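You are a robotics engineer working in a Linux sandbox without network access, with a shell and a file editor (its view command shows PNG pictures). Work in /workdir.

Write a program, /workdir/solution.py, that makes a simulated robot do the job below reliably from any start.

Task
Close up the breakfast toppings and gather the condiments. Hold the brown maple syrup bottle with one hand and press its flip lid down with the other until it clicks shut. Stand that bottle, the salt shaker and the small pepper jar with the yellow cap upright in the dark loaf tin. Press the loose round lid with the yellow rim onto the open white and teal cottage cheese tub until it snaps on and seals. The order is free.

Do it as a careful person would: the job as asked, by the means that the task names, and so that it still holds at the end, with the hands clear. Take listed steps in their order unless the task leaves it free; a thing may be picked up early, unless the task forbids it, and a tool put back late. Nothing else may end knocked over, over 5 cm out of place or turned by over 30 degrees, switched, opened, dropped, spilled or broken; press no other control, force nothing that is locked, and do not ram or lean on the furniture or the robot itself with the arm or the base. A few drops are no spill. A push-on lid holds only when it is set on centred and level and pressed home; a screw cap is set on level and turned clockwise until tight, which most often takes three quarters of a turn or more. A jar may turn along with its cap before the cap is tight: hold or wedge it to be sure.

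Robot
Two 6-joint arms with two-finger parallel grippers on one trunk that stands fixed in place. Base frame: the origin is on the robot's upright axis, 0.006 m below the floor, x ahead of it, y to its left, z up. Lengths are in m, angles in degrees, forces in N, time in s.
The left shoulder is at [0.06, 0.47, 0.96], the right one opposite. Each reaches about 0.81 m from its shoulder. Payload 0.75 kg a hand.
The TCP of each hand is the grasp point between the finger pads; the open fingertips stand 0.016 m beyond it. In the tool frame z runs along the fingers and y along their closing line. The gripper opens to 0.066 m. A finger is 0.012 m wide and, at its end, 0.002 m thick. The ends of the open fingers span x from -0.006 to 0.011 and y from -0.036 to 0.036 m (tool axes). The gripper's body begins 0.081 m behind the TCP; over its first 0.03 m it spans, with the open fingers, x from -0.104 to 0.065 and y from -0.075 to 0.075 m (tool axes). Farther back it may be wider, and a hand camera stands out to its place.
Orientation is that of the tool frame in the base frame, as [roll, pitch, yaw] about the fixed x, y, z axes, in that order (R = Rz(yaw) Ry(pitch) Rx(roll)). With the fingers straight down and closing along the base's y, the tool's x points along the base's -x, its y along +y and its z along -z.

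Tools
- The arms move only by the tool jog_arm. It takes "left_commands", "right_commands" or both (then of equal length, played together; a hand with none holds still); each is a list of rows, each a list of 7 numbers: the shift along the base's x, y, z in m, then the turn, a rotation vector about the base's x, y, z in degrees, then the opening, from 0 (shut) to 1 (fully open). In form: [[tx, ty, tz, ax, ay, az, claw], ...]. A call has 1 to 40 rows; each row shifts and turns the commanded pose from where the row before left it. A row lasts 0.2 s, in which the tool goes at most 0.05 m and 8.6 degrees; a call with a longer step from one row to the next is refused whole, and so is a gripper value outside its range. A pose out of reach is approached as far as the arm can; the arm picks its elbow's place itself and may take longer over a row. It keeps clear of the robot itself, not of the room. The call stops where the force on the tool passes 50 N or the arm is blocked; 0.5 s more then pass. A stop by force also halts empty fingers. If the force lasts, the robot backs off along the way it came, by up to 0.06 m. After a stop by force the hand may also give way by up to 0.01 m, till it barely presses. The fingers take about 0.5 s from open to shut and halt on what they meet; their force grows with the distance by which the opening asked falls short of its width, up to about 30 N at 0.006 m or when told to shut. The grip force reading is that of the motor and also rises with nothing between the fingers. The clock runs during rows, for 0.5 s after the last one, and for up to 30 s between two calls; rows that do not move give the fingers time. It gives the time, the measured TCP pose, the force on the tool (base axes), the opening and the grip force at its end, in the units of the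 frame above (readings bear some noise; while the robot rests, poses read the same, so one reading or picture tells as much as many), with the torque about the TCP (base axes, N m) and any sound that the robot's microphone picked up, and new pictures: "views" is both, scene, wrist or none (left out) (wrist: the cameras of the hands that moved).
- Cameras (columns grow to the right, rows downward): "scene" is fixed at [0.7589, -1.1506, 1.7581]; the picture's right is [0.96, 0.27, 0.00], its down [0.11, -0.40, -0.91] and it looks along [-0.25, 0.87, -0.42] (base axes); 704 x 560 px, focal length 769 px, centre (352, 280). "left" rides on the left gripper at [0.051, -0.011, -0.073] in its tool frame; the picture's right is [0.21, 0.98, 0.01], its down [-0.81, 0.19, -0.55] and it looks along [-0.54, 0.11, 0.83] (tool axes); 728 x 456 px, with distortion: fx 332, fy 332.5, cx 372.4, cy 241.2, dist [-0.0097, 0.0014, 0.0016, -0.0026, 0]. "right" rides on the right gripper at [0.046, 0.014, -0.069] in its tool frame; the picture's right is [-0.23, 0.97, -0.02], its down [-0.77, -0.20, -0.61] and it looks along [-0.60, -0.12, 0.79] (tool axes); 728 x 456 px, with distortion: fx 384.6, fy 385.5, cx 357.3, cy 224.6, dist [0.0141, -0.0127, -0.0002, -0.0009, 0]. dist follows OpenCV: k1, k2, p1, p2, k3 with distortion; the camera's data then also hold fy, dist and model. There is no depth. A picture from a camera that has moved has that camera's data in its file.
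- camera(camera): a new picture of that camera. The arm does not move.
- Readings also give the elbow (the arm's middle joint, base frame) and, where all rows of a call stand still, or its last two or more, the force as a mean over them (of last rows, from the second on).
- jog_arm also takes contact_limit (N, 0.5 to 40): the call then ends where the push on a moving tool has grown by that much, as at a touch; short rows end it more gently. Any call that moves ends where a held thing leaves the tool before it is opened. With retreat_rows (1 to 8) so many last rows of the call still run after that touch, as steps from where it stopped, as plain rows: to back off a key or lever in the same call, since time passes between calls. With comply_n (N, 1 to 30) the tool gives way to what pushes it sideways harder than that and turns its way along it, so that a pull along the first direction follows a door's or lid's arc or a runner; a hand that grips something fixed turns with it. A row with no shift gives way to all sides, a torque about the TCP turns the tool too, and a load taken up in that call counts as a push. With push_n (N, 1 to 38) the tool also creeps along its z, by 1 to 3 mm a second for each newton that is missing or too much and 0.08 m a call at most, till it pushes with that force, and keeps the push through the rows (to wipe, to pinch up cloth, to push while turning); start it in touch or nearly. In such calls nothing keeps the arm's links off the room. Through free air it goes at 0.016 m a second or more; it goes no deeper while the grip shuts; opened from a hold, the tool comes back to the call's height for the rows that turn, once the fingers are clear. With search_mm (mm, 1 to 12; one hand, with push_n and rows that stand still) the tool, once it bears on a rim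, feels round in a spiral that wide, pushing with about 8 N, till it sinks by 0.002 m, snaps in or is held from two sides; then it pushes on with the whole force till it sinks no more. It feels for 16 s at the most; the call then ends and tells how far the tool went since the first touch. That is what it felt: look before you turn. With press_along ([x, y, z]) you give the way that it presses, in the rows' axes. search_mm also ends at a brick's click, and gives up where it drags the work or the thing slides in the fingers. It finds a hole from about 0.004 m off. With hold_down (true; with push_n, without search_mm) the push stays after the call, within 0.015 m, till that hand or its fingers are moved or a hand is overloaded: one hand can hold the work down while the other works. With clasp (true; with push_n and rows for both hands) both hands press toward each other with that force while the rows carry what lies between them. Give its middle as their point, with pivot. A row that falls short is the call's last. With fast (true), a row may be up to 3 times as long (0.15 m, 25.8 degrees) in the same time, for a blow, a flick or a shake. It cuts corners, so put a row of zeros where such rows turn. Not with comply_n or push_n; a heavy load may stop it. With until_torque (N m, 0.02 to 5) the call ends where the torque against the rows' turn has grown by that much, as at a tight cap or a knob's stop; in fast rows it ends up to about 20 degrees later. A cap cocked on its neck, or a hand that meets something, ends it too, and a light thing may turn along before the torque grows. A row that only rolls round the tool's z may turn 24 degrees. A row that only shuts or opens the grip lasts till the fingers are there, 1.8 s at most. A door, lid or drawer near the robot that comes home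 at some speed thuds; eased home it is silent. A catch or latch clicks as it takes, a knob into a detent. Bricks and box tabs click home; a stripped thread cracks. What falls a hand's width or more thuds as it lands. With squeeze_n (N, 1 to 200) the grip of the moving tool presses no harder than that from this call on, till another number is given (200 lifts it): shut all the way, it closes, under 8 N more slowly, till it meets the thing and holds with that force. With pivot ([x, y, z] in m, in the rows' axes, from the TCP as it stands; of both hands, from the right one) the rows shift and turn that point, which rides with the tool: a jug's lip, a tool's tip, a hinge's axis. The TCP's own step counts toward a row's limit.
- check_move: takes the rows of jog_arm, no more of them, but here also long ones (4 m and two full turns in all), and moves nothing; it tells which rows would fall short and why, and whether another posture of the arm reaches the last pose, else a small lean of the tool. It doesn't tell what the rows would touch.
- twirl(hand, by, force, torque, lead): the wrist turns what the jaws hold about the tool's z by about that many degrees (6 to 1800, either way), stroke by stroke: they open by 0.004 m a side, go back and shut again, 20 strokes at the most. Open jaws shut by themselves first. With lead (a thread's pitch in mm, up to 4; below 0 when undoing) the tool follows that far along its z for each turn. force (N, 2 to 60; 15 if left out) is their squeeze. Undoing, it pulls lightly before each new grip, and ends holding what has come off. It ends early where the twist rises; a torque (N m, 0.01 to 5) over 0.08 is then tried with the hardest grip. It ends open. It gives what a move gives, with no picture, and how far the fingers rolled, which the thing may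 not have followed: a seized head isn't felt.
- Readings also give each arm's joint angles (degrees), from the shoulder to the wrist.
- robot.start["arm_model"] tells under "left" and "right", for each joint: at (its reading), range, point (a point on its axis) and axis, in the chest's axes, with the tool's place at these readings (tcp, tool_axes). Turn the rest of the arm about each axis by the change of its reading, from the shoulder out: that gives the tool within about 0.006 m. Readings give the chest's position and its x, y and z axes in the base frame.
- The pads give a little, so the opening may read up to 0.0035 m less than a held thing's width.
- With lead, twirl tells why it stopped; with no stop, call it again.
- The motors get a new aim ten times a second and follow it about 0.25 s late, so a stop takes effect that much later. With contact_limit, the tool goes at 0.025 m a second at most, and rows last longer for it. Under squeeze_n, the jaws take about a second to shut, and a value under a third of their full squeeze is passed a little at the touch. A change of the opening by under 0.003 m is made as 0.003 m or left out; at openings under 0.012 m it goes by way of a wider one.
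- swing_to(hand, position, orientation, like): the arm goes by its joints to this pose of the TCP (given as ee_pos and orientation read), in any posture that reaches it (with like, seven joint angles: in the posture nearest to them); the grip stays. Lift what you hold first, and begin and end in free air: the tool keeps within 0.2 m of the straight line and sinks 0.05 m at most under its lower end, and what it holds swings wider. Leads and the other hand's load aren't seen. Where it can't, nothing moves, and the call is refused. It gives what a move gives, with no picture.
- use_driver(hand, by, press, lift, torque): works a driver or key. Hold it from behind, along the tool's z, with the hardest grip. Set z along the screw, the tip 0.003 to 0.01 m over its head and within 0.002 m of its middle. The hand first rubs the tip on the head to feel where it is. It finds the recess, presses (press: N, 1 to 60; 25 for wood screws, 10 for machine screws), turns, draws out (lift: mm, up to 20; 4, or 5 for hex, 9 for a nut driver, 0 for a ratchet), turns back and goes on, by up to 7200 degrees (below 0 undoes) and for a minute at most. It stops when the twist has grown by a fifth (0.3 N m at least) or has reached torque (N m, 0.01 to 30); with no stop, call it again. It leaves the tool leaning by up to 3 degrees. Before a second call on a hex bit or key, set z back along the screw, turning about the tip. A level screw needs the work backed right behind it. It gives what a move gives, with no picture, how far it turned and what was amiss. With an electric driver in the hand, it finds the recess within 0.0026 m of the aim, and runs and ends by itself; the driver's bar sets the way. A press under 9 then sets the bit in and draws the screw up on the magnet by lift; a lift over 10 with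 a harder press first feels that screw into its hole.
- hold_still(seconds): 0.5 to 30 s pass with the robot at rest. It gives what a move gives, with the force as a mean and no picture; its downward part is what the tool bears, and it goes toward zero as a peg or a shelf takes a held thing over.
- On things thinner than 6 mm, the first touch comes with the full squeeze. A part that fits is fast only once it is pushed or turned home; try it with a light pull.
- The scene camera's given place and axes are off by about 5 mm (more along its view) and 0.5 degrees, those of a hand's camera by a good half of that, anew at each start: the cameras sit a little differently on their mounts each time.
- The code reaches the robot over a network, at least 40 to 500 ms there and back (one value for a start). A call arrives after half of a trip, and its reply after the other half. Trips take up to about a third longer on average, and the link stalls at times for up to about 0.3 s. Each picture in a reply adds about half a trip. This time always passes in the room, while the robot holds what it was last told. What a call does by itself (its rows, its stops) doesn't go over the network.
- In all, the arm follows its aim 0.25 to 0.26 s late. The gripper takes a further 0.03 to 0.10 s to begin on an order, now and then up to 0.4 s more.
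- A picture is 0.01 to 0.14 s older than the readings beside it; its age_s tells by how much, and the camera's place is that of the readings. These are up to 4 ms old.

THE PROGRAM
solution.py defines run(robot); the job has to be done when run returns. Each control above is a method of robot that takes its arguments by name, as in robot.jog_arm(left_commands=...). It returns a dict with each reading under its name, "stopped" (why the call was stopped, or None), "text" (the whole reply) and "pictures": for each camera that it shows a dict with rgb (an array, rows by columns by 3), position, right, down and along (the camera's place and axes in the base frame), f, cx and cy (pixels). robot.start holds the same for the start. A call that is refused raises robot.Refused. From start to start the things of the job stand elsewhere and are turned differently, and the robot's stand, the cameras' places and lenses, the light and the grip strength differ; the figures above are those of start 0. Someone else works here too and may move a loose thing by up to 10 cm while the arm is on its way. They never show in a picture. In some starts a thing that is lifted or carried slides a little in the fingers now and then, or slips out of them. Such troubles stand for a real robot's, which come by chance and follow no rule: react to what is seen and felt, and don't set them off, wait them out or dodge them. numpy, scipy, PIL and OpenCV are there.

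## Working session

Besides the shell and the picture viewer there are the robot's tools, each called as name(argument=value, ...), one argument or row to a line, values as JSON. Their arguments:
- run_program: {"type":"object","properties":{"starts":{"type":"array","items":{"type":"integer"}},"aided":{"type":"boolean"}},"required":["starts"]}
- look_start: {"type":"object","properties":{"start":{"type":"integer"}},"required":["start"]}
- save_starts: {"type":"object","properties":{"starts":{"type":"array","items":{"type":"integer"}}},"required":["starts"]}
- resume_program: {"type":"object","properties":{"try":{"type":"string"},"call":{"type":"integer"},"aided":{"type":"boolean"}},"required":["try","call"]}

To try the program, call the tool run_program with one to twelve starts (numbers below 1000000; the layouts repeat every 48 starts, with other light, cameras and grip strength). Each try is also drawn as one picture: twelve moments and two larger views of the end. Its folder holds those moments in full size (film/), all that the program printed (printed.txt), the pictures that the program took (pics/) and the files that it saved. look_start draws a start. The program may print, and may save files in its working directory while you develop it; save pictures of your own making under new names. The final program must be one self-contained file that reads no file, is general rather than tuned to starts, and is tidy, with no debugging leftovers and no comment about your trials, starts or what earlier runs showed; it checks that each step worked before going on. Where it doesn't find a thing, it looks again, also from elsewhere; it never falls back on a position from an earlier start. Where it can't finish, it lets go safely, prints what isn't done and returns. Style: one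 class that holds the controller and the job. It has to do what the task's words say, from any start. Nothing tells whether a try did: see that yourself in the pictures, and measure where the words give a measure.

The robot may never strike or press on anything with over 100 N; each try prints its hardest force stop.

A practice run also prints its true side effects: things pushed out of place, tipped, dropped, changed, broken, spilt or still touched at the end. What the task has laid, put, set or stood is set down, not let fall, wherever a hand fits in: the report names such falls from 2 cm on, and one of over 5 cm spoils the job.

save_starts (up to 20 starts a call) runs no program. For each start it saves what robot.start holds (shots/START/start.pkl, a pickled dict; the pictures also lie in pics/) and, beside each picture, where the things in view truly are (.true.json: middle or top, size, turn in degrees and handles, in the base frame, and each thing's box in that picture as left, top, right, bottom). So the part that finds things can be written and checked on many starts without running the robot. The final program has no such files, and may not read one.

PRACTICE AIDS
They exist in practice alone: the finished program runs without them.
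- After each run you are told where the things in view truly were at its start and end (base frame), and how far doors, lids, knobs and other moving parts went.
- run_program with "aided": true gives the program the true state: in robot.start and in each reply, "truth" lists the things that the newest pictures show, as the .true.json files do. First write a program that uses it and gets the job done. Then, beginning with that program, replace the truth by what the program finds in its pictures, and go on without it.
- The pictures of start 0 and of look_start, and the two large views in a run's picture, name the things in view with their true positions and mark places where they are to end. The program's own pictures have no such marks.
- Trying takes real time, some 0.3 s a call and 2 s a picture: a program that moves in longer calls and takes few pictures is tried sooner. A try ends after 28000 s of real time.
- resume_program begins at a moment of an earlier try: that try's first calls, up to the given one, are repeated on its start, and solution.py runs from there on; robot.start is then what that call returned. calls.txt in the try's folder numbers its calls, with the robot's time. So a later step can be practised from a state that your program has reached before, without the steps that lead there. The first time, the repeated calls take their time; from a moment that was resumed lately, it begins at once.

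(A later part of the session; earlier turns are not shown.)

```bash
cd /workdir/dev && wc -l parts/*.py && cat parts/80_lid.py
```

```text
   186 parts/00_head.py
   109 parts/10_motion.py
    40 parts/15_body.py
   188 parts/20_calib.py
    94 parts/30_map.py
   278 parts/40_things.py
   314 parts/50_plan.py
   274 parts/60_carry.py
    97 parts/70_flap.py
   378 parts/80_lid.py
   108 parts/90_job.py
  2066 total
#CONSTANTS

# The lid is too wide for the fingers. It is brought to stand out over an edge, and is pinched there with
# the lower finger BITE deep under it.
OVERHANG, BITE = {"counter": 0.024, "platform": 0.03}, 0.018

# The fingers' opening for shoving the lid. It can wedge between them, so they keep room to open further.
FORK = 0.059

# The opening towards which a finger presses against the clasped lid.
CLASP = 0.016
#FUNCTIONS

def lid_radius(lid):
    return lid.size[0] * SIZES["lid"][0]


def fork_reach(lid, roll):
    """How far behind the lid's middle the spread fingertips are when they touch its rim."""
    return np.sqrt(lid_radius(lid)**2 - FORK**2 / 4) + 0.0048 + 0.0025 * np.cos(roll)


def shoving_steps(contact, back, way, axes, opening):
    """Steps that set the fingertips down on the side `back` of a point and lead them some way beyond it."""
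    start, end = contact + 0.012 * back, contact - way * back
    return [(tip - FINGERTIP * axes[:, 2], axes, opening)
            for tip in (start + 0.07 * UP, start + 0.02 * UP, *np.linspace(start, end, 4) + 0.002 * UP)]


def sliding_steps(lid, back, way, lean, roll):
    contact = lid.position + fork_reach(lid, roll) * back
    return shoving_steps(contact, back, way, tool_axes(bearing(back), lean, roll), FORK)


def clasping_steps(lid, fork, yaw):
    """Steps for both hands: the `fork` spreads its fingers behind the lid, on the side `yaw`, and the
    other hand brings its lower fingertip up against it."""
    back, axes = heading(yaw), tool_axes(yaw, 40 * DEG, 90 * DEG * SIDE[fork])
    contact = lid.position - lid_radius(lid) * back + OPENING / 2 * np.sign(axes[2, 1]) * axes[:, 1]
    return {fork: sliding_steps(lid, back, 0.002, -18 * DEG, 0.0),
            OTHER[fork]: shoving_steps(contact, -back, 0.001, axes, OPENING)}


def lower_tip_step(tip, axes, opening):
    """The tool's position, axes and opening that put the lower fingertip at a point."""
    return tip - FINGERTIP * axes[:, 2] + opening / 2 * np.sign(axes[2, 1]) * axes[:, 1], axes, opening


def tilt_step(lid, far_edge, yaw, lean, roll, tilt, slack):
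    """The step that has the lid's near edge between the fingers while it is tilted about its far edge."""
    radius, _, height = lid.size[0] * np.array(SIZES["lid"])
    axes, slant = tool_axes(yaw, lean * DEG, roll), (90 - lean - tilt) * DEG
    edge = far_edge + 2 * radius * (np.sin(tilt * DEG) * UP - np.cos(tilt * DEG) * heading(yaw))
    return lower_tip_step(edge + BITE * axes[:, 2], axes, min((height + BITE * np.sin(slant)) / np.cos(slant) + slack, OPENING))


def pinch_steps(lid, yaw, lean, roll):
    """Steps that reach under the lid's overhanging edge, tilt it up and pinch it."""
    far_edge = lid.position + lid_radius(lid) * heading(yaw)
    position, axes, opening = tilt_step(lid, far_edge - 0.005 * heading(yaw), yaw, lean, roll, 0, 0.012)
    steps = [(position - back * axes[:, 2], axes, opening) for back in (0.06, 0.03, 0)]
    last = max(lean, 45)
    return steps + [tilt_step(lid, far_edge, yaw, min(lean + tilt / 2, last), roll, tilt, -0.002)
                    for tilt in (*range(0, 90 - last, 10), 90 - last)]


def laying_steps(lid, tub, yaw, roll, width):
    """Steps that hook the lid over the tub's far rim, lower it and draw the finger out from under it.

    A great `width` of the fingers tells that they hold its thick rim alone, so it stands out farther and flatter.
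    """
    radius, ahead, top = lid_radius(lid), heading(yaw), tub_top(tub)
    shallow = np.clip((width / lid.size[2] - 0.0069) / 0.0015, 0, 1.2)
    far_edge = top + (radius + 0.004 - 0.007 * shallow) * ahead + (0.002 * shallow - 0.005) * UP
    steps = [tilt_step(lid, far_edge + shift, yaw, min(70, 100 - tilt - 9 * shallow), roll, tilt, slack)
             for shift, tilt, slack in ((0.04 * UP, 30, 0), (0, 30, 0), (-0.003 * ahead, 24, 0.002),
                                        (-0.003 * ahead, 16, 0.004), (-0.002 * ahead, 10, 0.008))]
    for lean, inset, rise in ((64, 0.012, 0.005), (60, 0.003, 0.004), (52, -0.002, 0.003), (42, -0.006, 0.002),
                              (38, -0.02, 0.002)):
        tip = top + (inset - radius) * ahead + rise * UP
        steps.append(lower_tip_step(tip, tool_axes(yaw, lean * DEG, roll), 0.09 - lean / 1000))
    return steps

#BODY

    # ---------------------------------------------------------------- the tub's lid

    def steps_cost(self, hand, steps, touch, scale=0.008):
        path = self.trace(hand, (step[:2] for step in steps))
        if path is None:
            return np.inf
        return strain(path).max() + self.crowding(hand, path, [step[2] for step in steps], touch=touch, scale=scale).max()

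    def take_steps(self, hand, steps, tolerance=None):
        for position, axes, self.opening[hand] in steps:
            self.line(hand, position, axes, 0.008, tolerance)

    def cheapest(self, options, touch):
        """The best of some options, each made of a cost of its own, a hand and its steps."""
        best = (np.inf, None, None)
        for cost, hand, steps in sorted(options, key=first):
            if cost < best[0]:
                best = min(best, (cost + self.steps_cost(hand, steps, touch), hand, steps), key=first)
        return best

    def touch_lid(self, spots, way):
        """Lead the shut fingertips to the lid and on by some way. A spot is a cost, a point and a side."""
        lid, options = self.things["lid"], []
        for (cost, point, side), hand, lean, turn, roll in product(spots, HANDS, range(0, 61, 10), (-30, 0, 30), (-90, 0, 90)):
            axes = tool_axes(bearing(point - SHOULDER[hand][0]) + turn * DEG, lean * DEG, roll * DEG)
            contact, balls = point + 0.04 * side - FINGERTIP * axes[:, 2], self.hand_balls(hand, 0)
            for _ in range(4):
                contact = contact - (distance_to(lid, contact + balls[:, :3] @ axes.T) - balls[:, 3]).min() * side
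            above = (0.05 + OPENING / 2 * abs(axes[2, 1])) * UP
            stops = contact + np.array([0.012 * side + above, 0.012 * side, -way * side])
            cost += (lean / 35)**2 + abs(turn) / 200 + abs(roll) / 600 + (axes[:2, 2] @ side[:2] / 0.35)**4
            options.append((cost, hand, [(stop, axes, 0.0) for stop in stops]))
        _, hand, steps = self.cheapest(options, ["lid", "tub"])
        steps = self.hover("lid", hand, steps)
        self.set_fingers(hand, 0)
        self.take_steps(hand, steps[:1], 0.002)
        self.take_steps(hand, steps[1:], None if side[2] else 0.003)
        return hand

    def hover(self, name, hand, steps):
        """Go to the first of some steps on a thing, and give the others as they fit it from there."""
        require(hand, f"the {name} is out of reach")
        thing = self.things[name]
        self.park(OTHER[hand])
        self.opening[hand] = 0 if self.load[hand] else OPENING
        self.go(hand, self.trace(hand, [steps[0][:2]])[0])
        shift = self.confirm(name, hand).position - thing.position
        return [(position + shift, axes, opening) for position, axes, opening in steps[1:]]

    def plan_slide(self, lid, shift):
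        back, way = -unit(shift), np.linalg.norm(shift)
        options = [((lean / 45)**2, hand, sliding_steps(lid, back, way, lean * DEG, roll))
                   for hand, lean, roll in product(HANDS, range(-30, 41, 10), (0, np.pi))]
        return self.cheapest(options, ["counter", "lid"])

    def sliding_cost(self, lid, shift):
        points = skin(lid) + np.linspace(0.15, 1, 8)[:, None, None] * shift
        gap = min(distance_to(other, points).min() for other in self.things.values() if other.name != "lid")
        cost = squeeze(gap) + 3 * (on_map(self.clutter_gaps[0.04], points) < 0).any()
        return 2 + cost + self.plan_slide(lid, shift)[0] if cost < 6 else np.inf

    def touch_down(self, hand, steps):
        self.take_steps(hand, steps[:1], 0.003)
        self.take_steps(hand, steps[1:2])
        self.push(hand, 1, rest=6)

    def slide_lid(self, goal):
        """Shove the lid over the counter with both fingertips."""
        shift = goal.position - self.things["lid"].position
        _, hand, steps = self.plan_slide(self.things["lid"], shift)
        steps = self.hover("lid", hand, steps)
        self.touch_down(hand, steps)
        self.push(hand, 1, steps[-1][0] - 0.004 * unit(shift))
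        self.push(hand, 1, steps[-1][0] - 0.002 * unit(shift))
        self.set_fingers(hand, OPENING)
        self.line(hand, self.pose(hand)[0] + 0.05 * UP - 0.018 * unit(shift))
        self.things["lid"] = goal
        self.locate("lid", hand)

    def plan_laying(self, lid, hand, roll, width=0.0):
        options = (laying_steps(lid, self.things["tub"], yaw * DEG, roll, width) for yaw in range(-120, 121, 10))
        return min(((self.steps_cost(hand, steps, ["tub"]), steps) for steps in options), key=first)

    def edge_spots(self, lid):
        """Where at the counter's edge the lid lies or can be slid to, with the costs of that."""
        excess = self.edge + lid_radius(lid) - lid.position @ self.inward - OVERHANG["counter"]
        ready = -0.005 < excess < 0.012
        spots = [(0, lid)] if ready else []
        for aside in 0.03 * np.arange(-7, 8):
            if aside or not ready:
                shift = excess * self.inward + aside * np.cross(UP, self.inward)
                spots.append((6 * abs(aside) + self.sliding_cost(lid, shift), moved(lid, shift)))
        return spots

    def plan_pinch(self, lid):
        """By which hand, where at an edge and how the lid is best pinched."""
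        if not self.over_counter(lid.position):
            top, yaw, spots = "platform", np.pi, [(0, lid)]
        else:
            top, yaw, spots = "counter", bearing(self.inward), self.edge_spots(lid)
        best = (np.inf, None, None, None)
        with self.supposing("lid", None):
            for hand, roll in product(HANDS, (-90 * DEG, 90 * DEG)):
                laying = self.plan_laying(lid, hand, -roll if lid.upturned else roll)[0]
                for (cost, spot), turn, lean in product(spots, (0, -15, 15), (55, 45, 38, 31, 25)):
                    cost += laying + abs(turn) / 30 + ((55 - lean) / 20)**2.5
                    cost += 2 * max(self.failed_grips.count(("lid", hand, roll)) - 1, 0)
                    if cost < best[0]:
                        stance = (yaw + turn * DEG, lean, roll)
                        cost += self.steps_cost(hand, pinch_steps(spot, *stance), [top])
                        best = min(best, (cost, hand, spot, stance), key=first)
        return best

    def leading_cost(self, fork, start, start_yaw, goal, goal_yaw):
        """The arms' strain while they lead the clasped lid from one place to another."""
        stages = [clasping_steps(moved(start, part * (goal.position - start.position)), fork,
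                                 start_yaw + part * (goal_yaw - start_yaw)) for part in np.linspace(0, 1, 7)]
        paths = [self.trace(hand, (stage[hand][1][:2] for stage in stages)) for hand in HANDS]
        return max(np.inf if path is None else strain(path[1:-1]).max() for path in paths)

    def clasp_cost(self, lid, origin=None):
        """The cost of both hands clasping the lid at a place, and the best bearing for it.

        `origin` is the place and the bearing from which they bring it there.
        """
        fork, touch = nearer_hand(self.things["tub"].position), ["counter", "platform", "lid"]
        touch += ["tub"] if lid.position[2] > self.counter + 0.07 else []
        options = []
        for swing in range(30, 101, 10):
            yaw = bearing(SHOULDER[fork][0] - lid.position) - SIDE[fork] * swing * DEG
            cost = (swing / 60 - 1)**2 + (self.leading_cost(fork, *origin, lid, yaw) / 2 if origin else 0)
            for hand, steps in clasping_steps(lid, fork, yaw).items():
                cost += self.steps_cost(hand, steps[::2], touch)
            options.append((cost, yaw))
        return min(options)

    def plan_clasp(self, lid):
        """Where the lid is to lie for both hands to reach it, and from which bearing they do."""
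        best = (*self.clasp_cost(lid), lid)
        for way, angle in product((0.04, 0.08, 0.12, 0.17, 0.23, 0.3), range(0, 360, 15)):
            shift = way * heading(angle * DEG)
            if 10 * way + 2 < best[0] and self.over_counter(lid.position + shift, 0.05):
                cost, yaw = self.clasp_cost(moved(lid, shift))
                if 10 * way + cost < best[0]:
                    cost += 10 * way + self.sliding_cost(lid, shift)
                    best = min(best, (cost, yaw, moved(lid, shift)), key=first)
        return best

    def plan_unclasp(self, lid, lid_yaw):
        """Where the clasped lid is to go: on the tub, or else to the platform's edge to be pinched there."""
        goal = changed(lid, position=tub_top(self.things["tub"]) - 0.004 * UP)
        best = (*self.clasp_cost(goal, (lid, lid_yaw)), goal)
        for y in np.linspace(-0.12, 0.12, 7):
            x = PLATFORM_FRONT + OVERHANG["platform"] - lid_radius(lid)
            goal = changed(lid, position=np.array([x, y, PLATFORM_TOP]))
            cost, yaw = self.clasp_cost(goal, (lid, lid_yaw))
            best = min(best, (3 + cost + self.plan_pinch(goal)[0], yaw, goal), key=first)
        return best

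    def clasped_at(self, fork):
        """Where the lid is against the spread fingertips, and on which side they are."""
        position, axes = self.pose(fork)
        yaw = bearing(np.cross(axes[:, 1], UP))
        return position + FINGERTIP * axes[:, 2] - fork_reach(self.things["lid"], 0.0) * heading(yaw) - 0.001 * UP, yaw

    def step_clasp(self, fork, holds, goal, yaw):
        """Move the clasped lid a little. `holds` are the hands' poses round it.

        Their distance is left as the pushing finger has made it: a harder clasp would buckle the soft arms.
        """
        pusher, (centre, old_yaw) = OTHER[fork], self.clasped_at(fork)
        position, axes = self.pose(pusher)
        give = np.array([(position - centre) @ heading(old_yaw) - holds[pusher][0][0], 0,
                         (self.reading[pusher + "_width"] - OPENING) / 2 * abs(axes[2, 1])])
        paths = {hand: self.straight_path(hand, self.posture(hand), goal + rot_z(yaw) @ (place + give * (hand == pusher)),
                                          rot_z(yaw) @ stance, step=1) for hand, (place, stance) in holds.items()}
        require(all(paths.values()), "the clasp is out of reach")
        self.follow(paths, rest=1)
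        require(not self.reading["stopped"], "the clasp was stopped")
        require(self.reading[pusher + "_width"] > CLASP + 0.003, "the lid slipped out of the clasp")
        self.things["lid"] = changed(self.things["lid"], position=goal)

    def lead_clasp(self, fork, holds, corners):
        """Lead the clasped lid round some corners, each a place, a bearing and the length of the steps to it."""
        for goal, yaw, step in corners:
            here, there = np.r_[self.clasped_at(fork)], np.r_[goal, yaw]
            for stage in np.linspace(here, there, 2 + int(np.linalg.norm((there - here) * [1, 1, 1, 0.15]) / step))[1:]:
                self.step_clasp(fork, holds, stage[:3], stage[3])

    def clasp_lid(self, yaw, goal, goal_yaw):
        """Clasp the lid lightly between the fingertips of both hands and set it down level at its goal."""
        fork = nearer_hand(self.things["tub"].position)
        for hand, steps in clasping_steps(self.things["lid"], fork, yaw).items():
            self.opening[hand] = OPENING
            self.go(hand, self.trace(hand, [steps[0][:2]])[0])
        for hand, steps in clasping_steps(self.confirm("lid", fork), fork, yaw).items():
            self.touch_down(hand, steps[1:])
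            self.push(hand, 1, steps[-1][0])
        start, back = self.clasped_at(fork)[0], rot_z(-yaw)
        holds = {hand: (back @ (self.pose(hand)[0] - start), back @ self.pose(hand)[1]) for hand in HANDS}
        lead, height = partial(self.lead_clasp, fork, holds), goal.position[2] + 0.028
        lifted, above = (np.r_[start[:2], height], yaw, 0.012), (np.r_[goal.position[:2], height], goal_yaw, 0.01)

        def bring():
            for corners in ([(start + 0.01 * UP, yaw, 0.003), lifted, above], [(goal.position, goal_yaw, 0.004)]):
                lead(corners)
                require(not self.notice(self.take_pictures([fork], scene=True)), "something was moved")

        self.set_fingers(OTHER[fork], CLASP, rest=12, squeeze_n=2.5)
        arrived = self.attempt(bring)
        if not arrived:
            here, here_yaw = self.clasped_at(fork)
            self.attempt(lead, [(np.r_[here[:2], height], here_yaw, 0.008), lifted, (start, yaw, 0.008)])
        self.heard = ""
        self.opening = dict.fromkeys(HANDS, OPENING)
        self.follow(dict.fromkeys(HANDS, []), rest=3, squeeze_n=200)
        for hand, side in ((OTHER[fork], -0.03), (fork, 0.03)):
            self.line(hand, self.pose(hand)[0] + side * heading(self.clasped_at(fork)[1]) + 0.01 * UP, step=0.006)
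        require(arrived, "the clasped lid did not get to its goal")
        self.things["lid"] = goal
        self.locate("lid")

    def lay_lid(self):
        """Bring the lid a stage nearer to lying on the tub, with one hand where there is room for that."""
        lid = self.things["lid"]
        cost, hand, spot, stance = self.plan_pinch(lid)
        lay = partial(self.pinch_lid, hand, stance)
        if cost > 7 and not lid.upturned and self.over_counter(lid.position):
            taking, yaw, start = self.plan_clasp(lid)
            leaving, goal_yaw, goal = self.plan_unclasp(start, yaw)
            if taking + leaving < 2 * cost - 4:
                cost, spot, lay = max(taking, leaving), start, partial(self.clasp_lid, yaw, goal, goal_yaw)
        require(cost < 20, "there is no room to take the lid")
        if spot is lid:
            lay()
        else:
            self.slide_lid(spot)

    def pinch_lid(self, hand, stance):
        """Pinch the lid where it overhangs the edge, and lay it on the tub."""
        steps = self.hover("lid", hand, pinch_steps(self.things["lid"], *stance))
        self.failed_grips.append(("lid", hand, stance[2]))
        self.take_steps(hand, steps[:2], 0.0015)
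        self.take_steps(hand, steps[2:])
        require(self.set_fingers(hand, 0) > 0.002, "the fingers missed the lid")
        self.failed_grips.pop()
        lid = self.things.pop("lid")
        radius, upper = lid_radius(lid), np.sign(self.pose(hand)[1][2, 1]) * (-1 if lid.upturned else 1)
        self.load[hand] = changed(lid, axes=rotation([-upper * 80 * DEG, 0, 0]), position=np.array([0, -0.012 * upper, radius - 0.006]))
        self.put_back = partial(self.lower_lid, hand, -stance[2] if lid.upturned else stance[2])
        self.rise(hand, 0.03)
        self.put_back()

    def lower_lid(self, hand, roll):
        """Carry the pinched lid to the tub and let it down on the rim."""
        lid = self.load[hand]
        steps = self.hover("tub", hand, self.plan_laying(lid, hand, roll, self.reading[hand + "_width"])[1])
        self.take_steps(hand, [(*steps[0][:2], 0.0)], 0.0015)
        self.confirm("tub", hand)
        self.load[hand], self.heard = None, ""
        self.things["lid"] = changed(lid, position=tub_top(self.things["tub"]) - 0.004 * UP, axes=np.eye(3), upturned=False)
        self.take_steps(hand, steps[1:], 0.002)

    def inspect_lid(self):
        """Measure how the lid lies on the tub, which may have been dragged a little."""
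        lid = self.things["lid"]
        views = self.look_at(lid.position, 0.2, 3)
        lid = self.search_near(lid, views, 0.03)
        lid = self.refine(lid, [view for view in views if view.camera in HANDS], [0.003] * 3, (0.08, 0.08, 0), np.geomspace(0.004, 0.0007, 16))
        require(lid.fit > 0.7 * lid.usual, "the lid is not on the tub")
        self.things["lid"] = lid
        tub = self.fit_resting(self.things["tub"], views)
        if tub.fit > 0.65 * tub.usual:
            self.things["tub"] = tub
        return lid

    def seal_tub(self):
        """Nudge the lid until it has dropped over the rim, press it home, and see that it is level."""
        lid, tub = self.inspect_lid(), self.things["tub"]
        if tilt(lid) > 2.5 * DEG:
            radius, low_side = lid_radius(lid), bearing(lid.axes[:, 2])
            spots = []
            for swing in np.arange(-75, 76, 25) * DEG:
                side = heading(low_side + swing)
                spots.append((2 * swing**2, lid.position + radius * side - (radius * side @ lid.axes[:, 2] + 0.002) * UP, side))
            hand = self.touch_lid(spots, np.clip((lid.position - tub.position) @ heading(low_side), 0.003, 0.008) + 0.002)
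            position = self.pose(hand)[0]
            self.line(hand, position + 0.012 * heading(bearing(position - lid.position)))
            self.rise(hand, 0.04)
        elif "snap" in self.heard:
            self.placed.add("lid")
        else:
            require(self.press(self.touch_lid([(0, middle(lid), UP)], 0.003), "snap"), "the lid did not snap on")
```

```bash
cd /workdir/dev && cat parts/00_head.py parts/10_motion.py parts/90_job.py
```

```text
"""Shut the syrup bottle and the cheese tub, and gather the condiments in the loaf tin.

The hand cameras first survey the counter. Its speckled top ties all pictures together, which
gives the counter's height and the errors of the joints and cameras. Things are found by fitting
their outlines to the pictures, and every move is planned against what has been found.
"""
from contextlib import contextmanager
from functools import cache, partial
from itertools import combinations, permutations, product
from types import SimpleNamespace

import cv2
import numpy as np
from scipy import ndimage
from scipy.spatial.distance import cdist
from scipy.spatial.transform import Rotation

HANDS = ("left", "right")
OTHER = {"left": "right", "right": "left"}
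SIDE = {"left": 1.0, "right": -1.0}
UP = np.array([0.0, 0.0, 1.0])
DEG = np.pi / 180

# The arms. Joints run from the waist to the wrist's roll.
SHOULDER = {hand: (np.array([0.06, 0.47 * SIDE[hand], 0.96]), np.eye(3)) for hand in HANDS}
UPPER_ARM, FOREARM, HAND, ELBOW_SET = 0.30585, 0.3, 0.1997, 11.23 * DEG
JOINT_LOW = np.array([-150, -95, 22, -168, -99, -168]) * DEG
JOINT_HIGH = np.array([150, 65, 165, 168, 121, 168]) * DEG
JOINT_PLAY = np.array([0, 0.85, 0.36, 0, 0, 0]) * DEG
JOINT_SAG = np.array([0, -0.9, -0.3, 0, 0, 0]) * DEG
STRETCHED = 44 * DEG
OPENING, FINGERTIP = 0.066, 0.016

# Unknowns of the calibration with their expected sizes. Each arm has six joint offsets, the sag
# of three joints, the shift and tilt of its foot, and the shift and turn of its camera. The scene
# camera's shift and turn and the counter's height follow.
ARM_SPREAD = np.r_[np.array([1, 0.7, 1, 3, 3, 3, 0.3, 0.3, 0.2]) * DEG, [0.003] * 3, [0.3 * DEG] * 2,
                   [0.0025] * 3, [0.2 * DEG] * 3]
SPREAD = np.r_[ARM_SPREAD, ARM_SPREAD, [0.007] * 3, [0.5 * DEG] * 3, 0.1]
UNKNOWNS = {"left": slice(0, 20), "right": slice(20, 40), "scene": slice(40, 46)}
USUAL_COUNTER = 0.86
#CONSTANTS

def require(condition, trouble):
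    if not condition:
        raise RuntimeError(trouble)


def first(option):
    return option[0]


def unit(vector):
    vector = np.asarray(vector, float)
    return vector / np.linalg.norm(vector, axis=-1, keepdims=True)


def wrap(angle):
    return (angle + np.pi) % (2 * np.pi) - np.pi


def heading(angle):
    """Level unit vector(s) at an angle from the base's x axis."""
    return np.stack([np.cos(angle), np.sin(angle), np.zeros_like(angle)], -1)


def bearing(vector):
    return np.arctan2(vector[..., 1], vector[..., 0])


def rot_y(angle):
    c, s = np.cos(angle), np.sin(angle)
    return np.array([[c, 0, s], [0, 1.0, 0], [-s, 0, c]])


def rot_z(angle):
    c, s = np.cos(angle), np.sin(angle)
    return np.array([[c, -s, 0], [s, c, 0], [0, 0, 1.0]])


def rotation(vector):
    return cv2.Rodrigues(np.asarray(vector, float))[0]


def turn_between(start, end):
    return Rotation.from_matrix(end @ start.T).as_rotvec()


def righting(axis):
    """The shortest turn that sets an axis upright."""
    return np.cross(axis, UP) / np.sinc(np.arccos(min(axis[2], 1.0)) / np.pi)


def tool_axes(yaw, lean, roll=0.0):
    """Fingers down, leant forward towards the heading `yaw`, then rolled about themselves."""
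    return rot_z(yaw) @ rot_y(np.pi - lean) @ rot_z(roll)


def elbow(shoulder, q):
    return shoulder[0] + UPPER_ARM * shoulder[1] @ rot_z(q[0]) @ rot_y(q[1] + ELBOW_SET)[:, 2]


def forward(shoulder, q):
    """Position and axes of the tool at the joint angles q."""
    forearm = shoulder[1] @ rot_z(q[0]) @ rot_y(q[1] + q[2])
    axes = forearm @ rot_z(q[3]) @ rot_y(q[4]) @ rot_z(q[5])
    return elbow(shoulder, q) + FOREARM * forearm[:, 2] + HAND * axes[:, 2], axes


def jacobian(shoulder, q):
    """The shift and turn of the tool for a turn of each joint."""
    position, axes = forward(shoulder, q)
    moved = (forward(shoulder, q + step) for step in 1e-5 * np.eye(6))
    return np.array([np.r_[there - position, turn_between(axes, turned)] for there, turned in moved]).T / 1e-5


def inverse(shoulder, position, axes, bend=1):
    """Joint angles for a tool pose with the wrist bent to the side `bend`, or None."""
    wrist = (position - HAND * axes[:, 2] - shoulder[0]) @ shoulder[1]
    cosine = (wrist @ wrist - UPPER_ARM**2 - FOREARM**2) / (2 * UPPER_ARM * FOREARM)
    if abs(cosine) > 1:
        return None
    fold = np.arccos(cosine)
    lift = np.arctan2(np.hypot(*wrist[:2]), wrist[2]) - np.arctan2(
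        FOREARM * np.sin(fold), UPPER_ARM + FOREARM * cosine)
    m = (shoulder[1] @ rot_z(bearing(wrist)) @ rot_y(lift + fold)).T @ axes
    s = np.sign(bend)
    q = np.array([bearing(wrist), lift - ELBOW_SET, fold + ELBOW_SET,
                  np.arctan2(s * m[1, 2], s * m[0, 2]), s * np.arccos(min(m[2, 2], 1.0)),
                  np.arctan2(s * m[2, 1], -s * m[2, 0])])
    return q if (q > JOINT_LOW).all() and (q < JOINT_HIGH).all() else None


def project(view, points):
    """Pixels (column, row) of points of the base frame; far outside for what is out of sight."""
    local = (points - view.position) @ view.axes
    depth = np.maximum(local[..., 2], 1e-4)
    x, y = np.clip(local[..., 0] / depth, -1.7, 1.7), np.clip(local[..., 1] / depth, -1.2, 1.2)
    k1, k2, p1, p2, k3 = view.distortion
    r = x * x + y * y
    radial = 1 + r * (k1 + r * (k2 + r * k3))
    return np.stack([x * radial + 2 * p1 * x * y + p2 * (r + 2 * x * x),
                     y * radial + p1 * (r + 2 * y * y) + 2 * p2 * x * y],
                    -1) * view.lens.diagonal()[:2] + view.lens[:2, 2]


def rays(view, pixels):
    """Unit directions in the base frame along which pixels look."""
    pixels = np.asarray(pixels, float).reshape(-1, 1, 2)
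    flat = cv2.undistortPoints(pixels, view.lens, view.distortion).reshape(-1, 2)
    return unit(np.c_[flat, np.ones(len(flat))]) @ view.axes.T


def on_level(origin, directions, height):
    """Where rays meet a level plane."""
    return origin + directions * (height - origin[..., 2:]) / directions[..., 2:]


def level_grid(low, high, step, height):
    x, y = np.meshgrid(np.arange(low[0], high[0], step), np.arange(low[1], high[1], step),
                       indexing="ij")
    return np.stack([x, y, np.full_like(x, height)], -1)


def sample(image, pixels):
    """The image at a two-dimensional array of pixels; zero outside."""
    return cv2.remap(image, pixels.astype(np.float32), None, cv2.INTER_LINEAR)

#FUNCTIONS

class Job:
    """The controller of both arms and the job that they do."""

    def __init__(self, robot):
        self.robot = robot
        self.reading = robot.start
        self.heard = ""
        self.aim = {hand: self.joints(hand) for hand in HANDS}
        self.play = {hand: np.zeros(6) for hand in HANDS}
        self.crept = set()
        self.opening = {hand: min(robot.start[hand + "_width"], OPENING) for hand in HANDS}
        self.errors = np.zeros(len(SPREAD))
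        self.shoulder = dict(SHOULDER)
        self.views = []
        self.ties = []
#INIT

    # ---------------------------------------------------------------- moving the arms

    def joints(self, hand):
        """The joint angles as read, counted the same way for both arms."""
        q = np.delete(self.reading[hand + "_joint angles"], 2) * DEG
        q[[0, 3, 5]] *= -SIDE[hand]
        return q

    def posture(self, hand):
        """The true joint angles."""
        q = self.joints(hand)
        return q + self.joint_errors(hand, q)

    def pose(self, hand):
        return forward(self.shoulder[hand], self.posture(hand))

    def rows_for(self, hand, path, sag):
        """Rows that lead through true postures, allowing for the joints' sag and sticking."""
        last = self.posture(hand)
        sag = self.aim[hand] - self.joints(hand) - self.play[hand] if sag is None else sag
        rows = []
        for q in path:
            moving = np.abs(q - last) > 0.08 * DEG
            self.play[hand] = np.where(moving, np.sign(q - last) * JOINT_PLAY, self.play[hand])
            last = np.where(moving, q, last)
            aim = q - self.joint_errors(hand, q) + sag + self.play[hand]
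            here, here_axes = forward(SHOULDER[hand], self.aim[hand])
            there, there_axes = forward(SHOULDER[hand], aim)
            step = np.r_[there - here, turn_between(here_axes, there_axes) / DEG]
            parts = 1 + int(max(np.linalg.norm(step[:3]) / 0.049, np.linalg.norm(step[3:]) / 8.4))
            rows += [[*map(float, step / parts), float(self.opening[hand] / OPENING)]] * parts
            self.aim[hand] = aim
        return rows

    def follow(self, paths, rest=0, sag=None, **options):
        """Play paths of postures, one for each hand that moves. True if they ran to their end."""
        rows = {hand: self.rows_for(hand, path, sag) for hand, path in paths.items()}
        count = max(max(map(len, rows.values())) + rest, 1)
        for hand, own in rows.items():
            own += [[0.0] * 6 + [float(self.opening[hand] / OPENING)]] * (count - len(own))
        for done in range(0, count, 40):
            commands = {hand + "_commands": own[done:done + 40] for hand, own in rows.items()}
            self.reading = self.robot.jog_arm(**commands, **options)
            self.heard += self.reading["text"].partition("heard:")[2].partition("\n")[0]
            if self.reading["stopped"] or "out of reach" in self.reading["text"]:
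                for hand in paths:
                    self.aim[hand], self.play[hand] = self.joints(hand), np.zeros(6)
                return False
        return True

    def recover_aim(self, hand):
        """Estimate the arm's aim anew, if it has crept during a push."""
        if hand in self.crept:
            self.crept.remove(hand)
            self.aim[hand] = self.joints(hand) + JOINT_SAG + self.play[hand]

    def relax(self, hand):
        """Take back whatever push the arm exerts."""
        self.recover_aim(hand)
        self.play[hand] = np.zeros(6)
        self.follow({hand: [self.posture(hand)]}, sag=JOINT_SAG)

    def joint_path(self, hand, start, end, step=0.04):
        """Postures evenly spaced in the joints, at most `step` of tool travel apart."""
        poses = [forward(self.shoulder[hand], q) for q in np.linspace(start, end, 9)]
        travel = max(max(np.linalg.norm(b[0] - a[0]), 0.32 * np.linalg.norm(turn_between(a[1], b[1])))
                     for a, b in zip(poses, poses[1:]))
        return list(np.linspace(start, end, 2 + int(8 * travel / step))[1:])

    def straight_path(self, hand, start, position, axes=None, step=0.02):
        """Postures along a straight line of the tool, or None where the arm cannot follow it."""
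        here, here_axes = forward(self.shoulder[hand], start)
        turn = np.zeros(3) if axes is None else turn_between(here_axes, axes)
        count = 1 + int(max(np.linalg.norm(position - here), 0.2 * np.linalg.norm(turn)) / step)
        path = [start]
        for part in np.arange(1, count + 1) / count:
            q = inverse(self.shoulder[hand], here + part * (position - here), rotation(part * turn) @ here_axes, start[4])
            if q is None or np.abs(q - path[-1]).max() > 30 * DEG:
                return None
            path.append(q)
        return path[1:]

    def nudge(self, hand, position, axes, tolerance):
        """A step to a pose close by, sparing the big joints, which stick the most. Empty if the tool is there."""
        q, (here, here_axes), weights = self.posture(hand), self.pose(hand), np.repeat([1, 0.04], 3)
        miss = weights * np.r_[position - here, turn_between(here_axes, axes)]
        if np.linalg.norm(miss) < tolerance:
            return []
        slopes = weights[:, None] * jacobian(self.shoulder[hand], q)
        for used in ([0, 3, 4, 5], [0, 2, 3, 4, 5], [0, 1, 2, 3, 4, 5]):
            change = np.linalg.lstsq(slopes[:, used], miss, rcond=0.02)[0]
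            if np.linalg.norm(miss - slopes[:, used] @ change) < 0.7 * tolerance:
                break
        q[used] += change
        return [q]

    def settle(self, hand, goal, tolerance):
        position, axes = forward(self.shoulder[hand], goal)
        for _ in range(3):
            require(np.linalg.norm(position - self.pose(hand)[0]) < 0.01 + 5 * tolerance, "the hand is held back")
            path = self.nudge(hand, position, axes, tolerance)
            if path:
                self.move(hand, path, rest=2)

    def set_fingers(self, hand, opening, rest=3, **options):
        self.opening[hand] = float(np.clip(opening, 0, OPENING))
        self.follow({hand: []}, rest, **options)
        return self.reading[hand + "_width"]
#CONSTANTS

TASKS = {"salt": "stand the salt shaker in the tin", "jar": "stand the pepper jar in the tin",
         "bottle": "shut the syrup bottle and stand it in the tin", "lid": "seal the tub with its lid"}
#INIT
        self.placed = set()
#BODY

    # ---------------------------------------------------------------- the job

    def take_stock(self):
        """Calibrate the arms and find the counter and all things, looking again where that is needed."""
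        self.views = [self.make_view(*item) for item in self.robot.start["pictures"].items()]
        self.raise_hands()
        self.survey(0)
        if abs(bearing(self.inward)) > 15 * DEG:
            self.survey(bearing(self.inward))
        self.find_things()
        for turn in (20, -20):
            if min(map(fit_of, self.things.values())) < 0.3:
                self.survey(0.5 * bearing(self.inward) + turn * DEG)
                self.find_things()
        for name, thing in self.things.items():
            require(thing.fit > 0.25, f"the {name} is not to be seen")
        self.map_obstacles()
        for hand in HANDS:
            if sum(a.camera == b.camera == hand for a, b, _, _ in self.ties) < 6:
                foot = np.r_[SHOULDER[hand][0][:2], self.counter]
                self.views += self.look_at(foot + (self.edge + 0.1 - foot @ self.inward) * self.inward, 0.3, 7, hand)
                self.calibrate_anew()
                self.things = {name: self.fit_resting(changed(thing, position=np.r_[thing.position[:2], self.counter]), self.views)
                               for name, thing in self.things.items()}

    def attempt(self, step, *arguments):
        """Take a step, and tell whether it went through."""
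        try:
            step(*arguments)
        except (RuntimeError, self.robot.Refused) as trouble:
            print("Trouble:", trouble)
            return False
        return True

    def let_go(self, hand):
        """Get a hand empty and clear after a step has gone wrong."""
        self.relax(hand)
        for _ in range(2):
            if self.load[hand] and self.put_back and self.set_fingers(hand, 0) > 0.002:
                self.attempt(self.put_back)
        if self.load[hand]:
            thing = carried(self.load[hand], self.pose(hand))
            drop = (skin(thing)[:, 2].min() - self.support(thing.name, middle(thing))) * UP
            if self.set_fingers(hand, 0) > 0.002:
                path = self.straight_path(hand, self.posture(hand), self.pose(hand)[0] - drop, step=0.005)
                self.follow({hand: path or []}, contact_limit=30)
            self.things[thing.name] = changed(thing, axes=rotation(righting(thing.axes[:, 2])) @ thing.axes,
                                              position=np.r_[middle(thing)[:2], self.support(thing.name, middle(thing))])
            self.load[hand] = None
        near = self.crowding(hand, [self.posture(hand)], self.opening[hand])[0] > 1
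        if (near or self.opening[hand] == 0) and self.reading[hand + "_width"] > 0.002:
            self.release(hand, 0.05)
        elif near:
            position, axes = self.pose(hand)
            self.line(hand, position - 0.05 * axes[:, 2], step=0.01)

    def next_step(self, name):
        """What brings a thing nearer to where the job wants it; None when it is there."""
        thing = self.things[name]
        if name == "lid":
            return None if name in self.placed else self.seal_tub if thing.position[2] > self.counter + 0.07 else self.lay_lid
        if tilt(thing) > 0.2:
            return partial(self.stand_up, name)
        if thing.flap:
            return self.shut_bottle
        return None if name in self.placed and self.in_tin(thing) else partial(self.carry, name, self.slots(name))

    def work_on(self, name):
        troubles = 0
        for _ in range(24):
            step = partial(self.locate, max(self.doubts)) if self.doubts else self.next_step(name)
            if step is None or troubles == 4:
                return
            if not self.attempt(step):
                troubles += 1
                self.doubts.add(name)
                for hand in sorted(HANDS, key=lambda hand: self.reading[hand + "_width"]):
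                    self.attempt(self.let_go, hand)

    def review(self):
        """Look into the tin once more, and doubt what does not stand there as it was put."""
        views = self.look_at(middle(self.things["tin"]), 0.28, 3)
        self.notice(views)
        for name in GRIPS:
            if name in self.placed and not self.convincing(self.fit_resting(self.things[name], views)):
                self.doubts.add(name)

    def do(self):
        undone = list(TASKS)
        if self.attempt(self.take_stock):
            for _ in range(3):
                for name in undone:
                    self.work_on(name)
                self.attempt(self.review)
                undone = [name for name in TASKS if name in self.doubts or self.next_step(name)]
                if not undone:
                    break
            for hand in HANDS:
                self.attempt(self.park, hand)
        print("Not done: " + "; ".join(TASKS[name] for name in undone) if undone else "All done.")
```

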